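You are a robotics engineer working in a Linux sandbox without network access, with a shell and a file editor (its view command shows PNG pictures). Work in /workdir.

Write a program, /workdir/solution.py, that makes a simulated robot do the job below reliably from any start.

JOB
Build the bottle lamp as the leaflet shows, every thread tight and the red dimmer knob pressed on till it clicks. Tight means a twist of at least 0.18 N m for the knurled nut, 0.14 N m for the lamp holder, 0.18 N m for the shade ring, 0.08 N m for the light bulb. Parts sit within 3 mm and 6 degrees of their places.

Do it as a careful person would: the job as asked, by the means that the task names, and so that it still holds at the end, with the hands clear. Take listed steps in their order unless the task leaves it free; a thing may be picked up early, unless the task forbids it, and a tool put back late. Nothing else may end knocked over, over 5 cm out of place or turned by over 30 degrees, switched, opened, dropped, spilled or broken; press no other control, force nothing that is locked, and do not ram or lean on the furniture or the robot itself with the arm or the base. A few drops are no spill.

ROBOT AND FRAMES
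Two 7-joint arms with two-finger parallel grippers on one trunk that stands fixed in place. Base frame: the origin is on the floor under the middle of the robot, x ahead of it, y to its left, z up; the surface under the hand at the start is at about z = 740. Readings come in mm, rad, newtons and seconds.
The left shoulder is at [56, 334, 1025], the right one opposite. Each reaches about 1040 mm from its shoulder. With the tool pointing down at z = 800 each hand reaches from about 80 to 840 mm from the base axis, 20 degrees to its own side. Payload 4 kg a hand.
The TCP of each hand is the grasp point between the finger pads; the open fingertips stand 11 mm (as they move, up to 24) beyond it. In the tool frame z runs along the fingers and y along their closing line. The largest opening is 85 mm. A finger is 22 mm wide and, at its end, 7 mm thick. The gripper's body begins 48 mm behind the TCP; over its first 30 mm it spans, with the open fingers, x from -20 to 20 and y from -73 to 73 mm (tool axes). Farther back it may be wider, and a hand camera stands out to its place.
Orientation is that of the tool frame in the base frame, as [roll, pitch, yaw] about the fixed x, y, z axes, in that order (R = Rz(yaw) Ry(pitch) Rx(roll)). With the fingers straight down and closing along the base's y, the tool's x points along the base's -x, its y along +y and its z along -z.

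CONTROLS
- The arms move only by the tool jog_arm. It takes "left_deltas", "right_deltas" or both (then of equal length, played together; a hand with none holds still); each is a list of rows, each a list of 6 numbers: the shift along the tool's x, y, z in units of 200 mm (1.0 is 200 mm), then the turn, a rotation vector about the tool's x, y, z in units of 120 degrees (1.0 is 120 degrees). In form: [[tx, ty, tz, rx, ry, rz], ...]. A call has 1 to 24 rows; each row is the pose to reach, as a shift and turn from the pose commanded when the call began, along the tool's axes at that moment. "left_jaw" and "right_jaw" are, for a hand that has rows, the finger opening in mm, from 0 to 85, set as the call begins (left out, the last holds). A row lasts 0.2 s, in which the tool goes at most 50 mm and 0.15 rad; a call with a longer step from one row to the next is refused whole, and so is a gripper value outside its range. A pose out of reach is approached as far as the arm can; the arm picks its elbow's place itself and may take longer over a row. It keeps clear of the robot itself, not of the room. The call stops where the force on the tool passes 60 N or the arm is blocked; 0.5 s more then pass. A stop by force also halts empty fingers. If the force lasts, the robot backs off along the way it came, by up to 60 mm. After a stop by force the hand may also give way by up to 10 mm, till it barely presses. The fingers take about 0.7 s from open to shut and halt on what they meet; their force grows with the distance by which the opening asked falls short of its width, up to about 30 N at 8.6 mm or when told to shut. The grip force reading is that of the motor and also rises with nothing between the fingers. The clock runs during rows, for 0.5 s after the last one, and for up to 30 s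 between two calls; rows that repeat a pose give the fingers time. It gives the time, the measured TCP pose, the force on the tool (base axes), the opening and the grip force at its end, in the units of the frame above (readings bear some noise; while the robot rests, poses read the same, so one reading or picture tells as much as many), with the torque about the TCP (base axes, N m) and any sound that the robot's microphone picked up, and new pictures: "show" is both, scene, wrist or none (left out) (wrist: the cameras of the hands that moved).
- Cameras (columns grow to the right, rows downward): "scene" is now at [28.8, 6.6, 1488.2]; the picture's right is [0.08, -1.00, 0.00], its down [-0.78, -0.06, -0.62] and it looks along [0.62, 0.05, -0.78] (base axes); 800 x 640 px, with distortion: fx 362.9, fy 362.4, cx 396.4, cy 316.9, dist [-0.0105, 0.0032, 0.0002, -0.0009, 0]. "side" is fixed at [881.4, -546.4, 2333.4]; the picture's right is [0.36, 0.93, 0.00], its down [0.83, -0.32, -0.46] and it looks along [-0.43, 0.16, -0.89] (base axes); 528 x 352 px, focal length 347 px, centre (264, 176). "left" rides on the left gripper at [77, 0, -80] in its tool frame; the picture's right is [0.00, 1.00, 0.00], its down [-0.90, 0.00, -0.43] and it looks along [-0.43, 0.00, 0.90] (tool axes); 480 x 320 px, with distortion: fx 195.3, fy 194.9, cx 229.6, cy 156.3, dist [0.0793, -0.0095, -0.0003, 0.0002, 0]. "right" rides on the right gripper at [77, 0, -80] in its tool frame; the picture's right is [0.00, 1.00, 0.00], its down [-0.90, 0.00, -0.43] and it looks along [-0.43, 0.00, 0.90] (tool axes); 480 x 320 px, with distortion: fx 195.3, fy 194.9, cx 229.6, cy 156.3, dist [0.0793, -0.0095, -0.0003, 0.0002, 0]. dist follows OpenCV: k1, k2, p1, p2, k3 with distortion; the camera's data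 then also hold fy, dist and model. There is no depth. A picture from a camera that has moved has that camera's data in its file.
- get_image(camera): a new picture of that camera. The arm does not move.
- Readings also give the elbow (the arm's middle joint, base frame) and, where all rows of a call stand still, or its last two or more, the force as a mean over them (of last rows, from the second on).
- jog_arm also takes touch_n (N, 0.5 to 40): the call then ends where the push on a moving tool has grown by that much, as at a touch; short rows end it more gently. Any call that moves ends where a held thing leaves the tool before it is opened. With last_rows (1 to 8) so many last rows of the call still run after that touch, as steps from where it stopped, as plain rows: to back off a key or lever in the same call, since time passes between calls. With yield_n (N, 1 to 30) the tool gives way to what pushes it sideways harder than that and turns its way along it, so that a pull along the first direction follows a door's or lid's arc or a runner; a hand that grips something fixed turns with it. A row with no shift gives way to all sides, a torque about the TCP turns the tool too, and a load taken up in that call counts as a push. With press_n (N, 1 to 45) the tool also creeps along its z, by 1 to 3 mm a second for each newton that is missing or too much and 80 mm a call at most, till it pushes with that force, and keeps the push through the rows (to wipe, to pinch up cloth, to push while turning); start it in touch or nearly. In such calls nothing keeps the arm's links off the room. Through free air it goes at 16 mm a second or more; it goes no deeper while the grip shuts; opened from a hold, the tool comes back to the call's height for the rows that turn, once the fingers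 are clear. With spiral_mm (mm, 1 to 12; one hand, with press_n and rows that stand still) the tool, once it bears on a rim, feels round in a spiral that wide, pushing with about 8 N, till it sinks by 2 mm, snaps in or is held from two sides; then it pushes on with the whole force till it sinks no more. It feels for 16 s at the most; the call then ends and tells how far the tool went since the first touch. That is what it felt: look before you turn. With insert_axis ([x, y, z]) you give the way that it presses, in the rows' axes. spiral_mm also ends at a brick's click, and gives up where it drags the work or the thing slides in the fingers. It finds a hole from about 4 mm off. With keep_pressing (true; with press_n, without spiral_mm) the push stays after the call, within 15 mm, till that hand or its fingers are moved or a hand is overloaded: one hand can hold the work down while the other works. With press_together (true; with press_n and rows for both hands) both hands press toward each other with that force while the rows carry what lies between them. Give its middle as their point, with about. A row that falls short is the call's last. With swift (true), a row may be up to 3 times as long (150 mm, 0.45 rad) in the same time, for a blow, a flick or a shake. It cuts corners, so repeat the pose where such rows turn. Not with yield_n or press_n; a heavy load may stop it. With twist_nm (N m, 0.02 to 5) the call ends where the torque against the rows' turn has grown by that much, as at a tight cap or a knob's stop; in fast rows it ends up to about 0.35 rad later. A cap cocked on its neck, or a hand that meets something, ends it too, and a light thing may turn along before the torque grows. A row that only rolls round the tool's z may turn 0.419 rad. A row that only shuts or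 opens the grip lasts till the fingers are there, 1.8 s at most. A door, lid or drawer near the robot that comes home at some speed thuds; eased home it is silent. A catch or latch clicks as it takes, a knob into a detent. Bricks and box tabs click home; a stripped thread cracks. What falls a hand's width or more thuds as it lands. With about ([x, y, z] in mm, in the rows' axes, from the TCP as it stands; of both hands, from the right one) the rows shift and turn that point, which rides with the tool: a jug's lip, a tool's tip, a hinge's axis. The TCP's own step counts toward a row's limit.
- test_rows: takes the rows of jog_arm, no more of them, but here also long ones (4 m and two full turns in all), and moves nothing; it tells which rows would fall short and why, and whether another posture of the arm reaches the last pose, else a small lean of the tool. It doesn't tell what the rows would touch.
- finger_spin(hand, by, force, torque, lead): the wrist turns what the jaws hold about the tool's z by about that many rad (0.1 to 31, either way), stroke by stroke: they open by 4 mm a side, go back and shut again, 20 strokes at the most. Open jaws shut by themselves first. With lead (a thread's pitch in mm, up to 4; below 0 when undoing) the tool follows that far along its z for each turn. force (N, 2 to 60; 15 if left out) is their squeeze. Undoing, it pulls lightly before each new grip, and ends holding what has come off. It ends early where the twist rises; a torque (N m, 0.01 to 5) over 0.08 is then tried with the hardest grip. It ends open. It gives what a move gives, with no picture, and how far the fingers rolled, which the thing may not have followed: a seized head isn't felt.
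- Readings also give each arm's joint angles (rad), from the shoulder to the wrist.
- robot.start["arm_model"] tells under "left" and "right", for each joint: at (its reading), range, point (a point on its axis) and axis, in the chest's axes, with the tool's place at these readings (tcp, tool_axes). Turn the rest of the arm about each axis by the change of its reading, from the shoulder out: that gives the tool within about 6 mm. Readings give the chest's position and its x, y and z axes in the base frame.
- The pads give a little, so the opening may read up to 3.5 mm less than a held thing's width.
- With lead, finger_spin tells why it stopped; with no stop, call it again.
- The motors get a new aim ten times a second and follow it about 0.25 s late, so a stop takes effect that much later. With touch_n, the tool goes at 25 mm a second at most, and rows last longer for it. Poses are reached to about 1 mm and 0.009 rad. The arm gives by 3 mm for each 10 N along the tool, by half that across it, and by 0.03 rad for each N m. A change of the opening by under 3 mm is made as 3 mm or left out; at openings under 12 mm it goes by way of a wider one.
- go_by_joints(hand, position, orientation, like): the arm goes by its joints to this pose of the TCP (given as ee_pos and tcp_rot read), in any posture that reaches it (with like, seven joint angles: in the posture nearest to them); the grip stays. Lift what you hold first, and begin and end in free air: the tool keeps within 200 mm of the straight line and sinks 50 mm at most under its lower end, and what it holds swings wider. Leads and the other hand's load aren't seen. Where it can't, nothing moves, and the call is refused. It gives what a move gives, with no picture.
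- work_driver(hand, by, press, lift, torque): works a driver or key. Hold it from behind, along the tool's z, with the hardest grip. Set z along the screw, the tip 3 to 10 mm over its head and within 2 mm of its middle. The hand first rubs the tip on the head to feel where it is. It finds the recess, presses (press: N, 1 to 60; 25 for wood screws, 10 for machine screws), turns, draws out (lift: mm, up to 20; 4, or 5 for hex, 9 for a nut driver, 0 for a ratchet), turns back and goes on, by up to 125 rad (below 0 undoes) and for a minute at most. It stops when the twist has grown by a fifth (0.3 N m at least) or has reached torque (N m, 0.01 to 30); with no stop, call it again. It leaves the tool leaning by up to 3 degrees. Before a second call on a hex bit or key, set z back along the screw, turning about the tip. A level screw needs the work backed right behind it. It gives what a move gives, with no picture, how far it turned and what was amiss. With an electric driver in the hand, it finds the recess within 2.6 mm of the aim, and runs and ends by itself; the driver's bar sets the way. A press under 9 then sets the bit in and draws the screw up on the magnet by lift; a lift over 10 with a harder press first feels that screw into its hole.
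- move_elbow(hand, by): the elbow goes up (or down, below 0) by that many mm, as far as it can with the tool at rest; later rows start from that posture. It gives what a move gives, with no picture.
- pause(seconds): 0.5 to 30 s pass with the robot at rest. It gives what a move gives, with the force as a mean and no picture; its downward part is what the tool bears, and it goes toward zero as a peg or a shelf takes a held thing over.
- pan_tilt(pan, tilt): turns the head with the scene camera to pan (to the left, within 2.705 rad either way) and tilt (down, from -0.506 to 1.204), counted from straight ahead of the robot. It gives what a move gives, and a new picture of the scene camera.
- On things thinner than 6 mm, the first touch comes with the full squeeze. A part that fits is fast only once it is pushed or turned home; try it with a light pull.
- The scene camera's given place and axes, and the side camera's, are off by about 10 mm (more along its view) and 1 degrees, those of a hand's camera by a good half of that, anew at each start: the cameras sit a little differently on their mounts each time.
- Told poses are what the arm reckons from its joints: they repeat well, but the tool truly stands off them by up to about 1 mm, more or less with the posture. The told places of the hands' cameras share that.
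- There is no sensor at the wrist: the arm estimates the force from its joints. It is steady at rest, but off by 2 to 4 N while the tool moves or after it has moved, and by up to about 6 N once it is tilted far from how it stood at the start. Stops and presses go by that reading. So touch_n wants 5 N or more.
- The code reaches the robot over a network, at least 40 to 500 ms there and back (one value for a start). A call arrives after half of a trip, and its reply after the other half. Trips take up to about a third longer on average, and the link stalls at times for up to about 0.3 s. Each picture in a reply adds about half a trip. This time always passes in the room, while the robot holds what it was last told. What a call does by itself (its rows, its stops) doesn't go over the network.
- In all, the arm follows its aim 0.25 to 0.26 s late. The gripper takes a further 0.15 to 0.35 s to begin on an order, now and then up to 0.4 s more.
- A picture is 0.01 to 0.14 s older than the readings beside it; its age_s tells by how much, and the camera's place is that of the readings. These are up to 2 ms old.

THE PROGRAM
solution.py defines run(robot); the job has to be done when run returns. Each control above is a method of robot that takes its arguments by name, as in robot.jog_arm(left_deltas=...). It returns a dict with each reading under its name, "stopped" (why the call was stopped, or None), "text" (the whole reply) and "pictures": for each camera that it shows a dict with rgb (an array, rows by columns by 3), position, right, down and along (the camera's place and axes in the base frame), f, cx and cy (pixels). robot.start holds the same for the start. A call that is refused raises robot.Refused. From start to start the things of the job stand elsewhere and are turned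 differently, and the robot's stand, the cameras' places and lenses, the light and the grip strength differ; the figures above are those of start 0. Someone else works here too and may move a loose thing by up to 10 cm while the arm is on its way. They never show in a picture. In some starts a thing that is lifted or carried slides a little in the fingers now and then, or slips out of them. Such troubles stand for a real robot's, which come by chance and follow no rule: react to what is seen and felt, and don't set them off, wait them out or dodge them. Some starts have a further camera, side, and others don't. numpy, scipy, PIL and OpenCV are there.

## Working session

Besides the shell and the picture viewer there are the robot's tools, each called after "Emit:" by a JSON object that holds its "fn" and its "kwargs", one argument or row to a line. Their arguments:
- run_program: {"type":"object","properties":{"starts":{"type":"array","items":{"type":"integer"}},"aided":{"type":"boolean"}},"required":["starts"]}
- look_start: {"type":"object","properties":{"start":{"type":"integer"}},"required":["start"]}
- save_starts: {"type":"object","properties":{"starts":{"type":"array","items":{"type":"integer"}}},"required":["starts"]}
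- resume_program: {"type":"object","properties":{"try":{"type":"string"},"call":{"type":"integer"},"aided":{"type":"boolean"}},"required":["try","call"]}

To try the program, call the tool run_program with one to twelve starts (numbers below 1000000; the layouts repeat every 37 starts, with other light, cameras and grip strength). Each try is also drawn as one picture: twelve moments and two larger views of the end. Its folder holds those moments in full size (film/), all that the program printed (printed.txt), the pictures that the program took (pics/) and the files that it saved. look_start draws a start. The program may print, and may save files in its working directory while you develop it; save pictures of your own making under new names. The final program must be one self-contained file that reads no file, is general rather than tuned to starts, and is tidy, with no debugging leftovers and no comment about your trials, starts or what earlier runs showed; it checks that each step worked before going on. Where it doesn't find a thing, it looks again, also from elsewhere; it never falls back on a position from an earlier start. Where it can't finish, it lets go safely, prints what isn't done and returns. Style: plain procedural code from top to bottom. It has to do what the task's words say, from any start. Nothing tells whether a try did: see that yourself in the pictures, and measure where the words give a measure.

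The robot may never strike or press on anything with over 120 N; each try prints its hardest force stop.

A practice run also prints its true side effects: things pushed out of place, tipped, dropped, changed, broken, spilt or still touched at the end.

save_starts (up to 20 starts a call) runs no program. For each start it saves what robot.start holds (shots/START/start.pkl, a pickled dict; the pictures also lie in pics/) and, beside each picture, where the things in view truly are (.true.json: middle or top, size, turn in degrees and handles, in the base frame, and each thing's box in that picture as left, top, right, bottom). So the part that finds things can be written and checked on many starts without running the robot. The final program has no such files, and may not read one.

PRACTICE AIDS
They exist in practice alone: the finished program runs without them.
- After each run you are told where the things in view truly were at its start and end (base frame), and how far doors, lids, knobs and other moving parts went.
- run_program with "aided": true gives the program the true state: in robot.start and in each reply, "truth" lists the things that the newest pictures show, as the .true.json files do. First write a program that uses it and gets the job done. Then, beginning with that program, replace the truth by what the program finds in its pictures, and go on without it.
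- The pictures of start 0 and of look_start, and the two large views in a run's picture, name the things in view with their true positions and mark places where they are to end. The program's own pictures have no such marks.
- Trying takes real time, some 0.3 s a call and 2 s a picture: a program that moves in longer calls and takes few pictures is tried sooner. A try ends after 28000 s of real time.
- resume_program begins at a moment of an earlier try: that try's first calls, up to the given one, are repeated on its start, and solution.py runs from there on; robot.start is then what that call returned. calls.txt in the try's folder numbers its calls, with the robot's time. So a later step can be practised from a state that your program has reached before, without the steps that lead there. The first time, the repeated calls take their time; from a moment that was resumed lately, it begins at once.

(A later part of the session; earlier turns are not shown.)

```bash
cd /workdir && ls && wc -l src/*.py dev/*.py && cat mk.sh && cat src/a_base.py src/b_motion.py
```

```text
dev
mk.sh
pics
runs
shots
solution.py
src
src_bak1
start0
tmp
   110 src/a_base.py
   383 src/b_motion.py
   166 src/c_shapes.py
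   279 src/d_vision.py
   116 src/e_calib.py
   204 src/f_find.py
   269 src/g_world.py
   183 src/h_plan.py
   307 src/i_steps.py
    83 dev/aid.py
     1 dev/arm0.py
    14 dev/cam.py
    10 dev/data.py
    41 dev/exp1.py
     8 dev/exp2.py
    23 dev/exp3.py
    14 dev/exp4.py
   111 dev/exp5.py
    39 dev/exp6.py
    16 dev/kin.py
    46 dev/lib0.py
   106 dev/lib1.py
    26 dev/mock.py
    13 dev/mont.py
    16 dev/ortho.py
    85 dev/spy.py
    13 dev/test_kin.py
     6 dev/truth.py
    32 dev/vis.py
  2720 total
#!/bin/bash
# ./mk.sh            -> final program;   ./mk.sh dev/spy.py [more] -> with development additions
cat src/[a-z]_*.py "$@" > solution.py && python3 -c "compile(open('solution.py').read(),'solution.py','exec')"
"""Builds the bottle lamp of the leaflet with two arms and their hand cameras.

Lengths are in mm and angles in degrees unless a name says otherwise.
"""
import itertools

import cv2
import numpy as np
from scipy.optimize import least_squares
from scipy.spatial.transform import Rotation

UP = np.array([0.0, 0.0, 1.0])
HANDS = ("left", "right")
TABLE_Z = 740.0
BOARD_Z = 749.0
BOARD_HALF = (170.0, 430.0)
FOOT_TOP = 777.0
SHAFT_RADIUS = 52.0
TRAVEL_Z = 915.0
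HOVER = 12.0

# The leaflet's steps: the height of each part's underside on the lamp, and the top of what it goes onto.
STEPS = {
    "knob": (777.0, 786.0), "cup": (777.0, 978.0), "bottle": (781.5, 978.0), "collar": (873.5, 978.0),
    "cap": (893.5, 978.0), "yellow bead": (906.5, 978.0), "spacer": (928.5, 978.0), "green bead": (938.5, 978.0),
    "nut": (956.5, 978.0), "holder": (970.0, 978.0), "carrier": (992.0, 1022.0), "ring": (1001.0, 1022.0),
    "bulb": (1003.0, 1022.0), "shade": (995.0, 1072.0),
}

# How far each thread runs, its pitch, the twist (N m) for it, and how high above the part's underside the fingertips go.
THREADS = {"nut": (10.5, 1.5, 0.26, 2.5), "holder": (5.0, 1.5, 0.21, 27.0), "ring": (6.0, 2.0, 0.26, 2.5),
           "bulb": (8.0, 2.5, 0.12, 35.0)}

# The stretch of each part, from its underside, that the pads hold, and the best angle between tool and axis.
GRIPS = {
    "foot": (165, 195, 55), "knob": (1, 14, 25), "cup": (0.5, 12.5, 55), "bottle": (92, 120, 35), "collar": (0.5, 13, 30),
    "cap": (0.5, 9.5, 30), "yellow bead": (9, 13, 30), "spacer": (0.5, 9.5, 30), "green bead": (7, 11, 30),
    "nut": (0.5, 10.5, 20), "holder": (25, 52, 30), "carrier": (0.5, 8.5, 10), "ring": (0.5, 11.5, 20),
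    "bulb": (46, 50, 30), "shade": (102, 116, 25),
}

STATE = {}


class StepFailed(Exception):
    """A step did not work out; the caller may try it again."""


# ---------------------------------------------------------------- geometry

def unit(v):
    v = np.asarray(v, float)
    return v / np.maximum(np.linalg.norm(v, axis=-1, keepdims=True), 1e-12)


def wrap(angle):
    return (np.asarray(angle) + 180.0) % 360.0 - 180.0


def heading(v):
    return float(np.degrees(np.arctan2(v[1], v[0])))


def level(angle):
    return np.array([np.cos(np.radians(angle)), np.sin(np.radians(angle)), 0.0])


def angle_between(a, b):
    return float(np.degrees(np.arccos(np.clip(unit(a) @ unit(b), -1, 1))))


def tool_rot(azimuth, tilt=0.0, roll=0.0):
    """Tool pointing down with its camera toward azimuth; tilt swings the fingers that way."""
    angles = np.stack(np.broadcast_arrays(azimuth, roll, -np.asarray(tilt, float)), -1)
    return Rotation.from_euler("ZXY", angles, degrees=True).as_matrix() @ np.diag([1.0, -1.0, -1.0])


def turned_by(angles):
    """Rotations about the upward direction."""
    return Rotation.from_rotvec(np.radians(angles)[..., None] * UP).as_matrix()


def frame_along(axis, start=UP):
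    """The least rotation that takes the direction start to axis."""
    cross = np.cross(start, axis)
    if np.linalg.norm(cross) < 1e-9:
        return np.eye(3) if axis @ start > 0 else np.diag([1.0, -1.0, -1.0])
    return Rotation.from_rotvec(unit(cross) * np.arctan2(np.linalg.norm(cross), axis @ start)).as_matrix()


def leaning(azimuth, tilt):
    return level(azimuth) * np.sin(np.radians(tilt)) + UP * np.cos(np.radians(tilt))


def apart(a, b):
    """Level distance between points."""
    return np.linalg.norm(np.asarray(a)[..., :2] - np.asarray(b)[..., :2], axis=-1)


def circle(radius, count):
    return radius * np.array([level(angle) for angle in np.arange(count) * 360 / count])


def combinations(*values):
    return [grid.ravel().astype(float) for grid in np.meshgrid(*values, indexing="ij")]


def jitter(count):
    """Noise for the merits of choices, so that a step that is tried again is done in another way."""
    return 3.0 * min(STATE["setbacks"], 3) * STATE["random"].random(count)

# ---------------------------------------------------------------- the robot's calls

def call(control, **arguments):
    """Calls the robot, keeps its readings, and notices a click or a part that has left the fingers."""
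    reply = getattr(STATE["robot"], control)(**arguments)
    if "left_ee_pos" in reply:
        STATE["reply"] = reply
    STATE["clicked"] |= any(row.startswith("heard") and ("snap" in row or "click" in row) for row in reply["text"].splitlines())
    for hand, hold in list(STATE["held"].items()):
        if opening(hand) < grip_width(hold["name"]) / 2 or hand + " hand): the held thing left" in (reply["stopped"] or ""):
            del STATE["held"][hand]
            STATE["fallen"].add(hold["name"])
            STATE["lost at"][hold["name"]] = pose(hand)[0]
            raise StepFailed("it slipped out of the fingers")
    return reply


def pose(hand):
    reply = STATE["reply"]
    return (np.array(reply[hand + "_ee_pos"], float),
            Rotation.from_euler("xyz", reply[hand + "_tcp_rot"]).as_matrix())


def opening(hand):
    return float(STATE["reply"][hand + "_grip_width"])


def other_hand(hand):
    return HANDS[1 - HANDS.index(hand)]


def jog(hand, poses, jaw=None, **options):
    """Plays up to 24 poses, each a position and an orientation, in one call."""
    origin, axes = STATE["aim"].get(hand) or pose(hand)
    rows = [np.r_[axes.T @ (p - origin) / 200.0,
                  Rotation.from_matrix(axes.T @ r).as_rotvec() / np.radians(120)].tolist() for p, r in poses]
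    options[hand + "_deltas"] = rows
    if jaw is not None:
        options[hand + "_jaw"] = float(np.clip(jaw, 0, 85))
    reply = call("jog_arm", **options)
    position, rot = pose(hand)
    arrived = (np.linalg.norm(position - poses[-1][0]) < 2.5 and not reply["stopped"] and "press_n" not in options
               and Rotation.from_matrix(rot.T @ poses[-1][1]).magnitude() < 0.025)
    STATE["aim"][hand] = poses[-1] if arrived else None
    return arrived


def aim(hand):
    """The pose that the hand was last told to hold."""
    return STATE["aim"].get(hand) or pose(hand)


def line(start, end, step=45.0, turn=7.5):
    """Evenly spaced poses after start up to end."""
    rotvec = Rotation.from_matrix(start[1].T @ end[1]).as_rotvec()
    count = max(1, int(np.ceil(max(np.linalg.norm(end[0] - start[0]) / step, np.degrees(np.linalg.norm(rotvec)) / turn))))
    return [(start[0] + (end[0] - start[0]) * s, start[1] @ Rotation.from_rotvec(rotvec * s).as_matrix())
            for s in np.arange(1, count + 1) / count]


def play(hand, poses, jaw=None, **options):
    """Plays any number of poses; tells whether the hand got to the last one."""
    for first in range(0, len(poses), 24):
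        if not jog(hand, poses[first:first + 24], jaw, **options):
            gap = np.linalg.norm(pose(hand)[0] - poses[first:first + 24][-1][0])
            if STATE["reply"]["stopped"] or gap > 8 or first + 24 >= len(poses):
                return False
        jaw = None
    return True


def move(hand, position, rot=None, jaw=None, step=45.0, **options):
    start = aim(hand)
    end = (np.asarray(position, float), start[1] if rot is None else rot)
    return play(hand, line(start, end, step), jaw, **options)


def shift(hand, by, **options):
    return move(hand, aim(hand)[0] + np.asarray(by, float), **options)


def set_jaw(hand, width):
    jog(hand, [aim(hand)], width)
    return opening(hand)


# ---------------------------------------------------------------- reach

def arm_model(start, hand):
    model = start["arm_model"][hand]
    chest, axes = np.array(start["chest position"]), np.array(start["chest axes"]).T
    points = np.array(model["point"]) @ axes.T + chest
    tcp = axes @ np.array(model["tcp"]) + chest
    return {"at": np.array(model["at"]), "range": np.array(model["range"]), "points": points, "tcp": tcp,
            "axes": unit(np.array(model["axis"]) @ axes.T),
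            "rot": Rotation.from_matrix(axes @ np.array(model["tool_axes"]).T).as_matrix(),
            "shoulder": np.array([points[0, 0], points[0, 1], points[1, 2]]),
            "upper": np.linalg.norm(points[3] - points[1]), "fore": np.linalg.norm(points[5] - points[3]),
            "wrist": np.linalg.norm(tcp - points[5])}


def forward(hand, joints):
    """Tool positions and orientations for rows of joint angles (rad)."""
    arm = STATE["arms"][hand]
    rots, offsets = np.tile(np.eye(3), (len(joints), 1, 1)), np.zeros((len(joints), 3))
    for point, axis, angles in zip(arm["points"], arm["axes"], (joints - arm["at"]).T):
        turns = Rotation.from_rotvec(axis * angles[:, None]).as_matrix()
        offsets = offsets + (rots @ (point - turns @ point)[..., None])[..., 0]
        rots = rots @ turns
    return rots @ arm["tcp"] + offsets, rots @ arm["rot"]


def elbow_up(hand, positions, rots, flip=1):
    """Elbows, wrists and joint angles (rad) with the elbow at its highest; flip is the sign of joint 6."""
    arm = STATE["arms"][hand]
    wrists = positions - arm["wrist"] * rots[:, :, 2]
    out = wrists - arm["shoulder"]
    span, flat = np.linalg.norm(out, axis=1), np.hypot(out[:, 0], out[:, 1])
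    upper, fore = arm["upper"], arm["fore"]
    bend = np.arccos(np.clip((span ** 2 - upper ** 2 - fore ** 2) / (2 * upper * fore), -1, 1))
    lean = np.arctan2(flat, out[:, 2]) - np.arctan2(fore * np.sin(bend), upper + fore * np.cos(bend))
    swing = np.arctan2(out[:, 1], out[:, 0])
    ahead = np.stack([np.cos(swing), np.sin(swing), 0 * swing], 1)
    elbows = arm["shoulder"] + upper * (ahead * np.sin(lean)[:, None] + UP * np.cos(lean)[:, None])
    forearm = Rotation.from_euler("ZY", np.stack([swing, lean + bend], 1)).as_matrix()
    local = forearm.transpose(0, 2, 1) @ rots @ np.diag([-1.0, -1.0, 1.0])
    pitch = flip * np.arccos(np.clip(local[:, 2, 2], -1, 1))
    twist = np.arctan2(flip * local[:, 1, 2], flip * local[:, 0, 2])
    spin = np.arctan2(flip * local[:, 2, 1], -flip * local[:, 2, 0])
    mirror = 1.0 if hand == "left" else -1.0
    return elbows, wrists, np.stack([-mirror * swing, lean, 0 * lean, bend, mirror * twist, pitch, mirror * spin], 1)


def reach_margin(hand, positions, rots, flip):
    """How far (about rad) each pose stays inside the comfortable joint ranges; below 0 it is not used."""
    _, wrists, joints = elbow_up(hand, positions, rots, flip)
    arm = STATE["arms"][hand]
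    span = np.linalg.norm(wrists - arm["shoulder"], axis=1)
    inward = wrists[:, 1] * (-1.0 if hand == "left" else 1.0)
    return np.min([(arm["upper"] + arm["fore"] - 12 - span) / 80, 2.42 - joints[:, 3], 1.95 - np.abs(joints[:, 5]),
                   np.abs(joints[:, 5]) - 0.15, 2.75 - np.abs(joints[:, 6]), 2.5 - np.abs(joints[:, 4]),
                   2.0 - np.abs(joints[:, 0]), joints[:, 1] + 0.7,
                   (np.hypot(wrists[:, 0], wrists[:, 1]) - 230) / 100, (230 - inward) / 100], axis=0)


def reach_merit(hand, stations, rots):
    """For each orientation, how easily one posture of the arm serves all its stations: up to 10, or -inf."""
    margins = [np.min([reach_margin(hand, positions, rots, flip) for positions in stations], axis=0) for flip in (1, -1)]
    return np.max([np.where(margin > 0, 40 * np.minimum(margin, 0.25) - price, -np.inf)
                   for margin, price in zip(margins, (0, 5))], axis=0)


def joints_now(hand):
    return np.array(STATE["reply"][hand + "_joint angles"], float)


def go_by_joints(hand, position, rot, flip=1):
    STATE["aim"][hand] = None
    try:
        call("go_by_joints", hand=hand, position=position.tolist(),
             orientation=Rotation.from_matrix(rot).as_euler("xyz").tolist(),
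             like=elbow_up(hand, position[None], rot[None], flip)[2][0].tolist())
    except STATE["robot"].Refused:
        return False
    return np.linalg.norm(pose(hand)[0] - position) < 5


# ---------------------------------------------------------------- clearance

def fingertip(width):
    """How far the fingertips stand beyond the TCP at this opening."""
    return 24.0 - 57.15 + np.sqrt(57.15 ** 2 - (width / 2 - 5.5) ** 2)


def hand_spheres(width):
    """Spheres (x, y, z, radius in the tool frame) that stand for the hand; the first 24 are its fingers."""
    half, tip = width / 2, fingertip(width)
    fingers = [(x, side * (half + out), tip - back, radius) for side in (-1, 1)
               for out, back, radius, xs in ((3.7, 3.5, 3.7, (-7.3, 0, 7.3)), (7, 12, 7, (-4.5, 0, 4.5)),
                                             (7, 22, 7.5, (-4.5, 0, 4.5)), (9, 33, 9, (-5, 0, 5))) for x in xs]
    links = [(x, side * y, z, radius) for side in (-1, 1) for x in (-6, 6)
             for y, z, radius in ((half + 14, tip - 47, 13), (half / 2 + 34, tip - 62, 14),
                                  (half / 4 + 48, -60, 15), (half / 2 + 15, -55, 14))]
    body = [(0, y, -68, 20) for y in (-30, 0, 30)] + [(0, 0, -122, 42)] + [(0, 0, z, 47) for z in (-165, -210, -260, -309)]
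    box = [(-47, y, z, 12) for y in (-13, 13) for z in (-91, -112)] + [(-54, y, -85, 4) for y in (-18, 0, 18)]
    camera = [(80, y, -100, 21) for y in (-6, 6)] + [(52, 0, -115, 10)] + [(62, y, -156, 22) for y in (-28, 0, 28)]
    return np.array(fingers + links + body + box + camera, float)


def seen_from(thing, points):
    """Level coordinates of points in the frame of the board or the leaflet."""
    return np.moveaxis((np.asarray(points)[..., :2] - STATE[thing]["centre"]) @ STATE[thing]["axes"], -1, 0)


def floor_height(points):
    """Height of the board or the table under these points."""
    x, y = seen_from("board", points)
    return np.where((np.abs(x) <= BOARD_HALF[0]) & (np.abs(y) <= BOARD_HALF[1]), BOARD_Z, TABLE_Z)


def corner_gap(a, b):
    """Distance from a solid that is bounded two ways, given how far outside each bound a point lies."""
    return np.hypot(np.maximum(a, 0), np.maximum(b, 0)) + np.minimum(np.maximum(a, b), 0)


def post_gaps(centres, radii, posts):
    """Gaps, up to 40, between spheres and upright posts (x, y, radius, bottom, top)."""
    x, y, z = np.moveaxis(centres, -1, 0).astype(np.float32)
    gaps = np.zeros_like(x) + (radii + 40).astype(np.float32)
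    near = np.max(radii) + 40
    low, high = centres.reshape(-1, 3).min(0) - near, centres.reshape(-1, 3).max(0) + near
    for px, py, radius, bottom, top in np.asarray(posts, np.float32):
        if low[0] - radius < px < high[0] + radius and low[1] - radius < py < high[1] + radius and low[2] < top and bottom < high[2]:
            gaps = np.minimum(gaps, corner_gap(np.hypot(x - px, y - py) - radius, np.maximum(z - top, bottom - z)))
    return gaps - radii


def floor_gaps(centres, radii):
    x, y = seen_from("board", centres)
    beside = np.maximum(np.abs(x) - BOARD_HALF[0], np.abs(y) - BOARD_HALF[1])
    return np.minimum(centres[..., 2] - TABLE_Z, corner_gap(beside, centres[..., 2] - BOARD_Z)) - radii


def thing_gaps(centres, radii, posts):
    """Gaps between spheres and the posts, the leaflet, and the cloths at either end of the table."""
    x, y = seen_from("board", centres)
    behind, along = seen_from("leaflet", centres)
    height = centres[..., 2]
    cloths = np.max([np.where(y > 0, 460, 500) - np.abs(y), 50 - x, height - 800], axis=0)
    leaflet = np.max([0.5 * (height - TABLE_Z) - 0.866 * behind - 3, height - 1012, np.abs(along) - 225], axis=0)
    return np.minimum(np.minimum(cloths, leaflet) - radii, post_gaps(centres, radii, posts))


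def placed(spheres, positions, rots):
    return positions[:, None] + spheres[:, :3] @ rots.transpose(0, 2, 1), spheres[:, 3]


def hand_gaps(positions, rots, width, posts):
    """Least gaps of the fingers to the floor, of the fingers to things, and of the rest of the hand to either."""
    fingers, rest = (placed(spheres, positions, rots) for spheres in np.split(hand_spheres(width), [24]))
    return (floor_gaps(*fingers).min(1), thing_gaps(*fingers, posts).min(1),
            np.minimum(floor_gaps(*rest), thing_gaps(*rest, posts)).min(1))


def forearm_gaps(hand, positions, rots, posts):
    elbows, wrists, _ = elbow_up(hand, positions, rots)
    centres = wrists[:, None] + (elbows - wrists)[:, None] * np.array([0.2, 0.4, 0.6, 0.8, 1.0])[:, None]
    return np.minimum(floor_gaps(centres, 62.0), thing_gaps(centres, np.full(5, 62.0), posts)).min(1)


def clearance(hand, positions, rots, width, posts):
    """Least gap of the hand, its load and the forearm to anything."""
    gaps = [*hand_gaps(positions, rots, width, posts), forearm_gaps(hand, positions, rots, posts)]
    if hand in STATE["held"]:
        load = placed(STATE["held"][hand]["spheres"], positions, rots)
        gaps.append(np.minimum(floor_gaps(*load), thing_gaps(*load, posts)).min(1))
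    return np.min(gaps, axis=0)


# ---------------------------------------------------------------- travel

def stacked(poses):
    return np.array([p for p, _ in poses]), np.array([r for _, r in poses])


def joint_line(hand, start, end, flips):
    """Closely spaced poses of the tool as the joints go evenly from one pose to the other."""
    joints = [elbow_up(hand, p[None], r[None], flip)[2][0] for (p, r), flip in zip((start, end), flips)]
    share = np.linspace(0, 1, 8 + int(25 * np.abs(joints[1] - joints[0]).max()))[:, None]
    positions, rots = forward(hand, joints[0] + share * (joints[1] - joints[0]))
    positions += (start[0] - positions[0]) * (1 - share) + (end[0] - positions[-1]) * share
    return list(zip(positions[1:-1], rots[1:-1])) + [end]


def thin_out(start, poses):
    """Poses along the same path, as far apart as rows may be."""
    positions, rots = stacked([start] + poses)
    turns = Rotation.from_matrix(rots[:-1].transpose(0, 2, 1) @ rots[1:]).as_rotvec()
    steps = np.maximum(np.linalg.norm(np.diff(positions, axis=0), axis=1) / 46, np.linalg.norm(turns, axis=1) / 0.138)
    way = np.r_[0, np.cumsum(steps + 1e-9)]
    rows = []
    for mark in np.linspace(0, way[-1], int(np.ceil(way[-1])) + 1)[1:-1]:
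        k = np.searchsorted(way, mark) - 1
        share = (mark - way[k]) / (way[k + 1] - way[k])
        rows.append((positions[k] + share * (positions[k + 1] - positions[k]),
                     rots[k] @ Rotation.from_rotvec(share * turns[k]).as_matrix()))
    return rows + [poses[-1]]


def plan_path(hand, goal, flips, width):
    """A short path in three legs (up, across, down) that is in reach and keeps clear of things."""
    start, posts = aim(hand), obstacles()
    shoulder = STATE["arms"][hand]["shoulder"]
    ends = clearance(hand, *stacked([start, goal]), width, posts)
    far = np.linalg.norm((goal[0] - start[0])[:2]) > 120

    def risk(poses):
        positions, rots = stacked(poses)
        gaps = clearance(hand, positions, rots, width, posts)
        usual = np.minimum(ends[0] - 2 + 0.15 * np.linalg.norm(positions - start[0], axis=1),
                           ends[1] - 2 + 0.15 * np.linalg.norm(positions - goal[0], axis=1))
        if (gaps < np.minimum(usual - 2, 5.0)).any():
            return np.inf
        return 25.0 * max(0.0, (np.minimum(usual, 24.0) - gaps).max())

    def legs(end, flip):
        inward = unit((shoulder - end[0]) * [1, 1, 0])
        back = unit(-end[1][:, 2] * [1, 1, 0])
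        lowest = min(0.0, reach_margin(hand, *stacked([end]), flip)[0]) - 0.05
        found = [(0.0, [end])]
        for rise in (50, 110, 180, 260, 340, 420):
            for aside in (0 * UP, 70 * back, 100 * inward, 200 * inward, -100 * inward):
                knee, top = (end[0] + min(rise, 50) * UP, end[1]), (end[0] + rise * UP + aside, end[1])
                poses = [end] + line(end, knee, 12.0) + line(knee, top, 12.0)
                if top[0][2] < 1260 and reach_margin(hand, *stacked(poses), flip).min() > lowest:
                    found.append((rise + np.linalg.norm(aside) + risk(poses), poses))
        return [(cost + 4 * far * max(0.0, TRAVEL_Z - poses[-1][0][2]), poses) for cost, poses in found if np.isfinite(cost)]

    ups, downs = legs(start, flips[0]), legs(goal, flips[1])
    routes = sorted(((a + b + np.linalg.norm(up[-1][0] - down[-1][0]), up, down) for a, up in ups for b, down in downs),
                    key=lambda route: route[0])
    best, best_cost = None, np.inf
    for cost, up, down in routes[:40] + routes[40::max(1, len(routes) // 120)]:
        if cost >= best_cost:
            break
        across = joint_line(hand, up[-1], down[-1], flips)
        cost += risk(across[::2] + across[-1:])
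        if cost < best_cost:
            best, best_cost = (up, across, down[::-1]), cost
    return best


def raise_elbow(hand):
    lack = elbow_up(hand, *stacked([pose(hand)]))[0][0, 2] - STATE["reply"][hand + "_elbow"][2]
    if lack > 25:
        STATE["aim"][hand] = None
        call("move_elbow", hand=hand, by=float(lack + 20))


def travel(hand, position, rot, jaw=None, onward=()):
    """Takes the hand to a pose along a clear path, in a posture that can go on by the onward offsets."""
    goal = (np.asarray(position, float), rot)
    if not STATE["parked"][other_hand(hand)]:
        park(other_hand(hand))
    STATE["parked"][hand] = False
    positions = goal[0] + np.array([0 * UP, *onward])
    margins = {flip: reach_margin(hand, positions, np.array([rot] * len(positions)), flip).min() for flip in (1, -1)}
    for attempt in range(3):
        flip = 1 if joints_now(hand)[5] >= 0 else -1
        flips = (flip, flip if margins[flip] > min(0.1, margins[-flip]) else -flip)
        route = plan_path(hand, goal, flips, max(opening(hand), jaw or 0))
        if route is None:
            raise StepFailed("no clear way for the %s hand" % hand)
        up, across, down = route
        if flips[0] != flips[1] or attempt:
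            if len(up) > 1 or jaw is not None:
                play(hand, thin_out(up[0], up), jaw)
            if not go_by_joints(hand, *across[-1], flips[1]):
                play(hand, thin_out(aim(hand), across))
            arrived = play(hand, thin_out(aim(hand), down))
        else:
            arrived = play(hand, thin_out(up[0], up + across + down), jaw)
        if STATE["reply"]["stopped"]:
            raise StepFailed("the %s hand was stopped on its way" % hand)
        if arrived or np.linalg.norm(pose(hand)[0] - goal[0]) < 4:
            raise_elbow(hand)
            return
    raise StepFailed("the %s hand does not get to its pose" % hand)


def rest_pose(hand):
    return np.array([370.0, 500.0 if hand == "left" else -500.0, 1060.0]), tool_rot(0.0)


def park(hand):
    """Takes a hand out to its side, where it is not in the other one's way."""
    was, STATE["parked"][other_hand(hand)] = STATE["parked"][other_hand(hand)], True
    try:
        travel(hand, *rest_pose(hand))
        STATE["parked"][hand] = True
    finally:
        STATE["parked"][other_hand(hand)] = was
```

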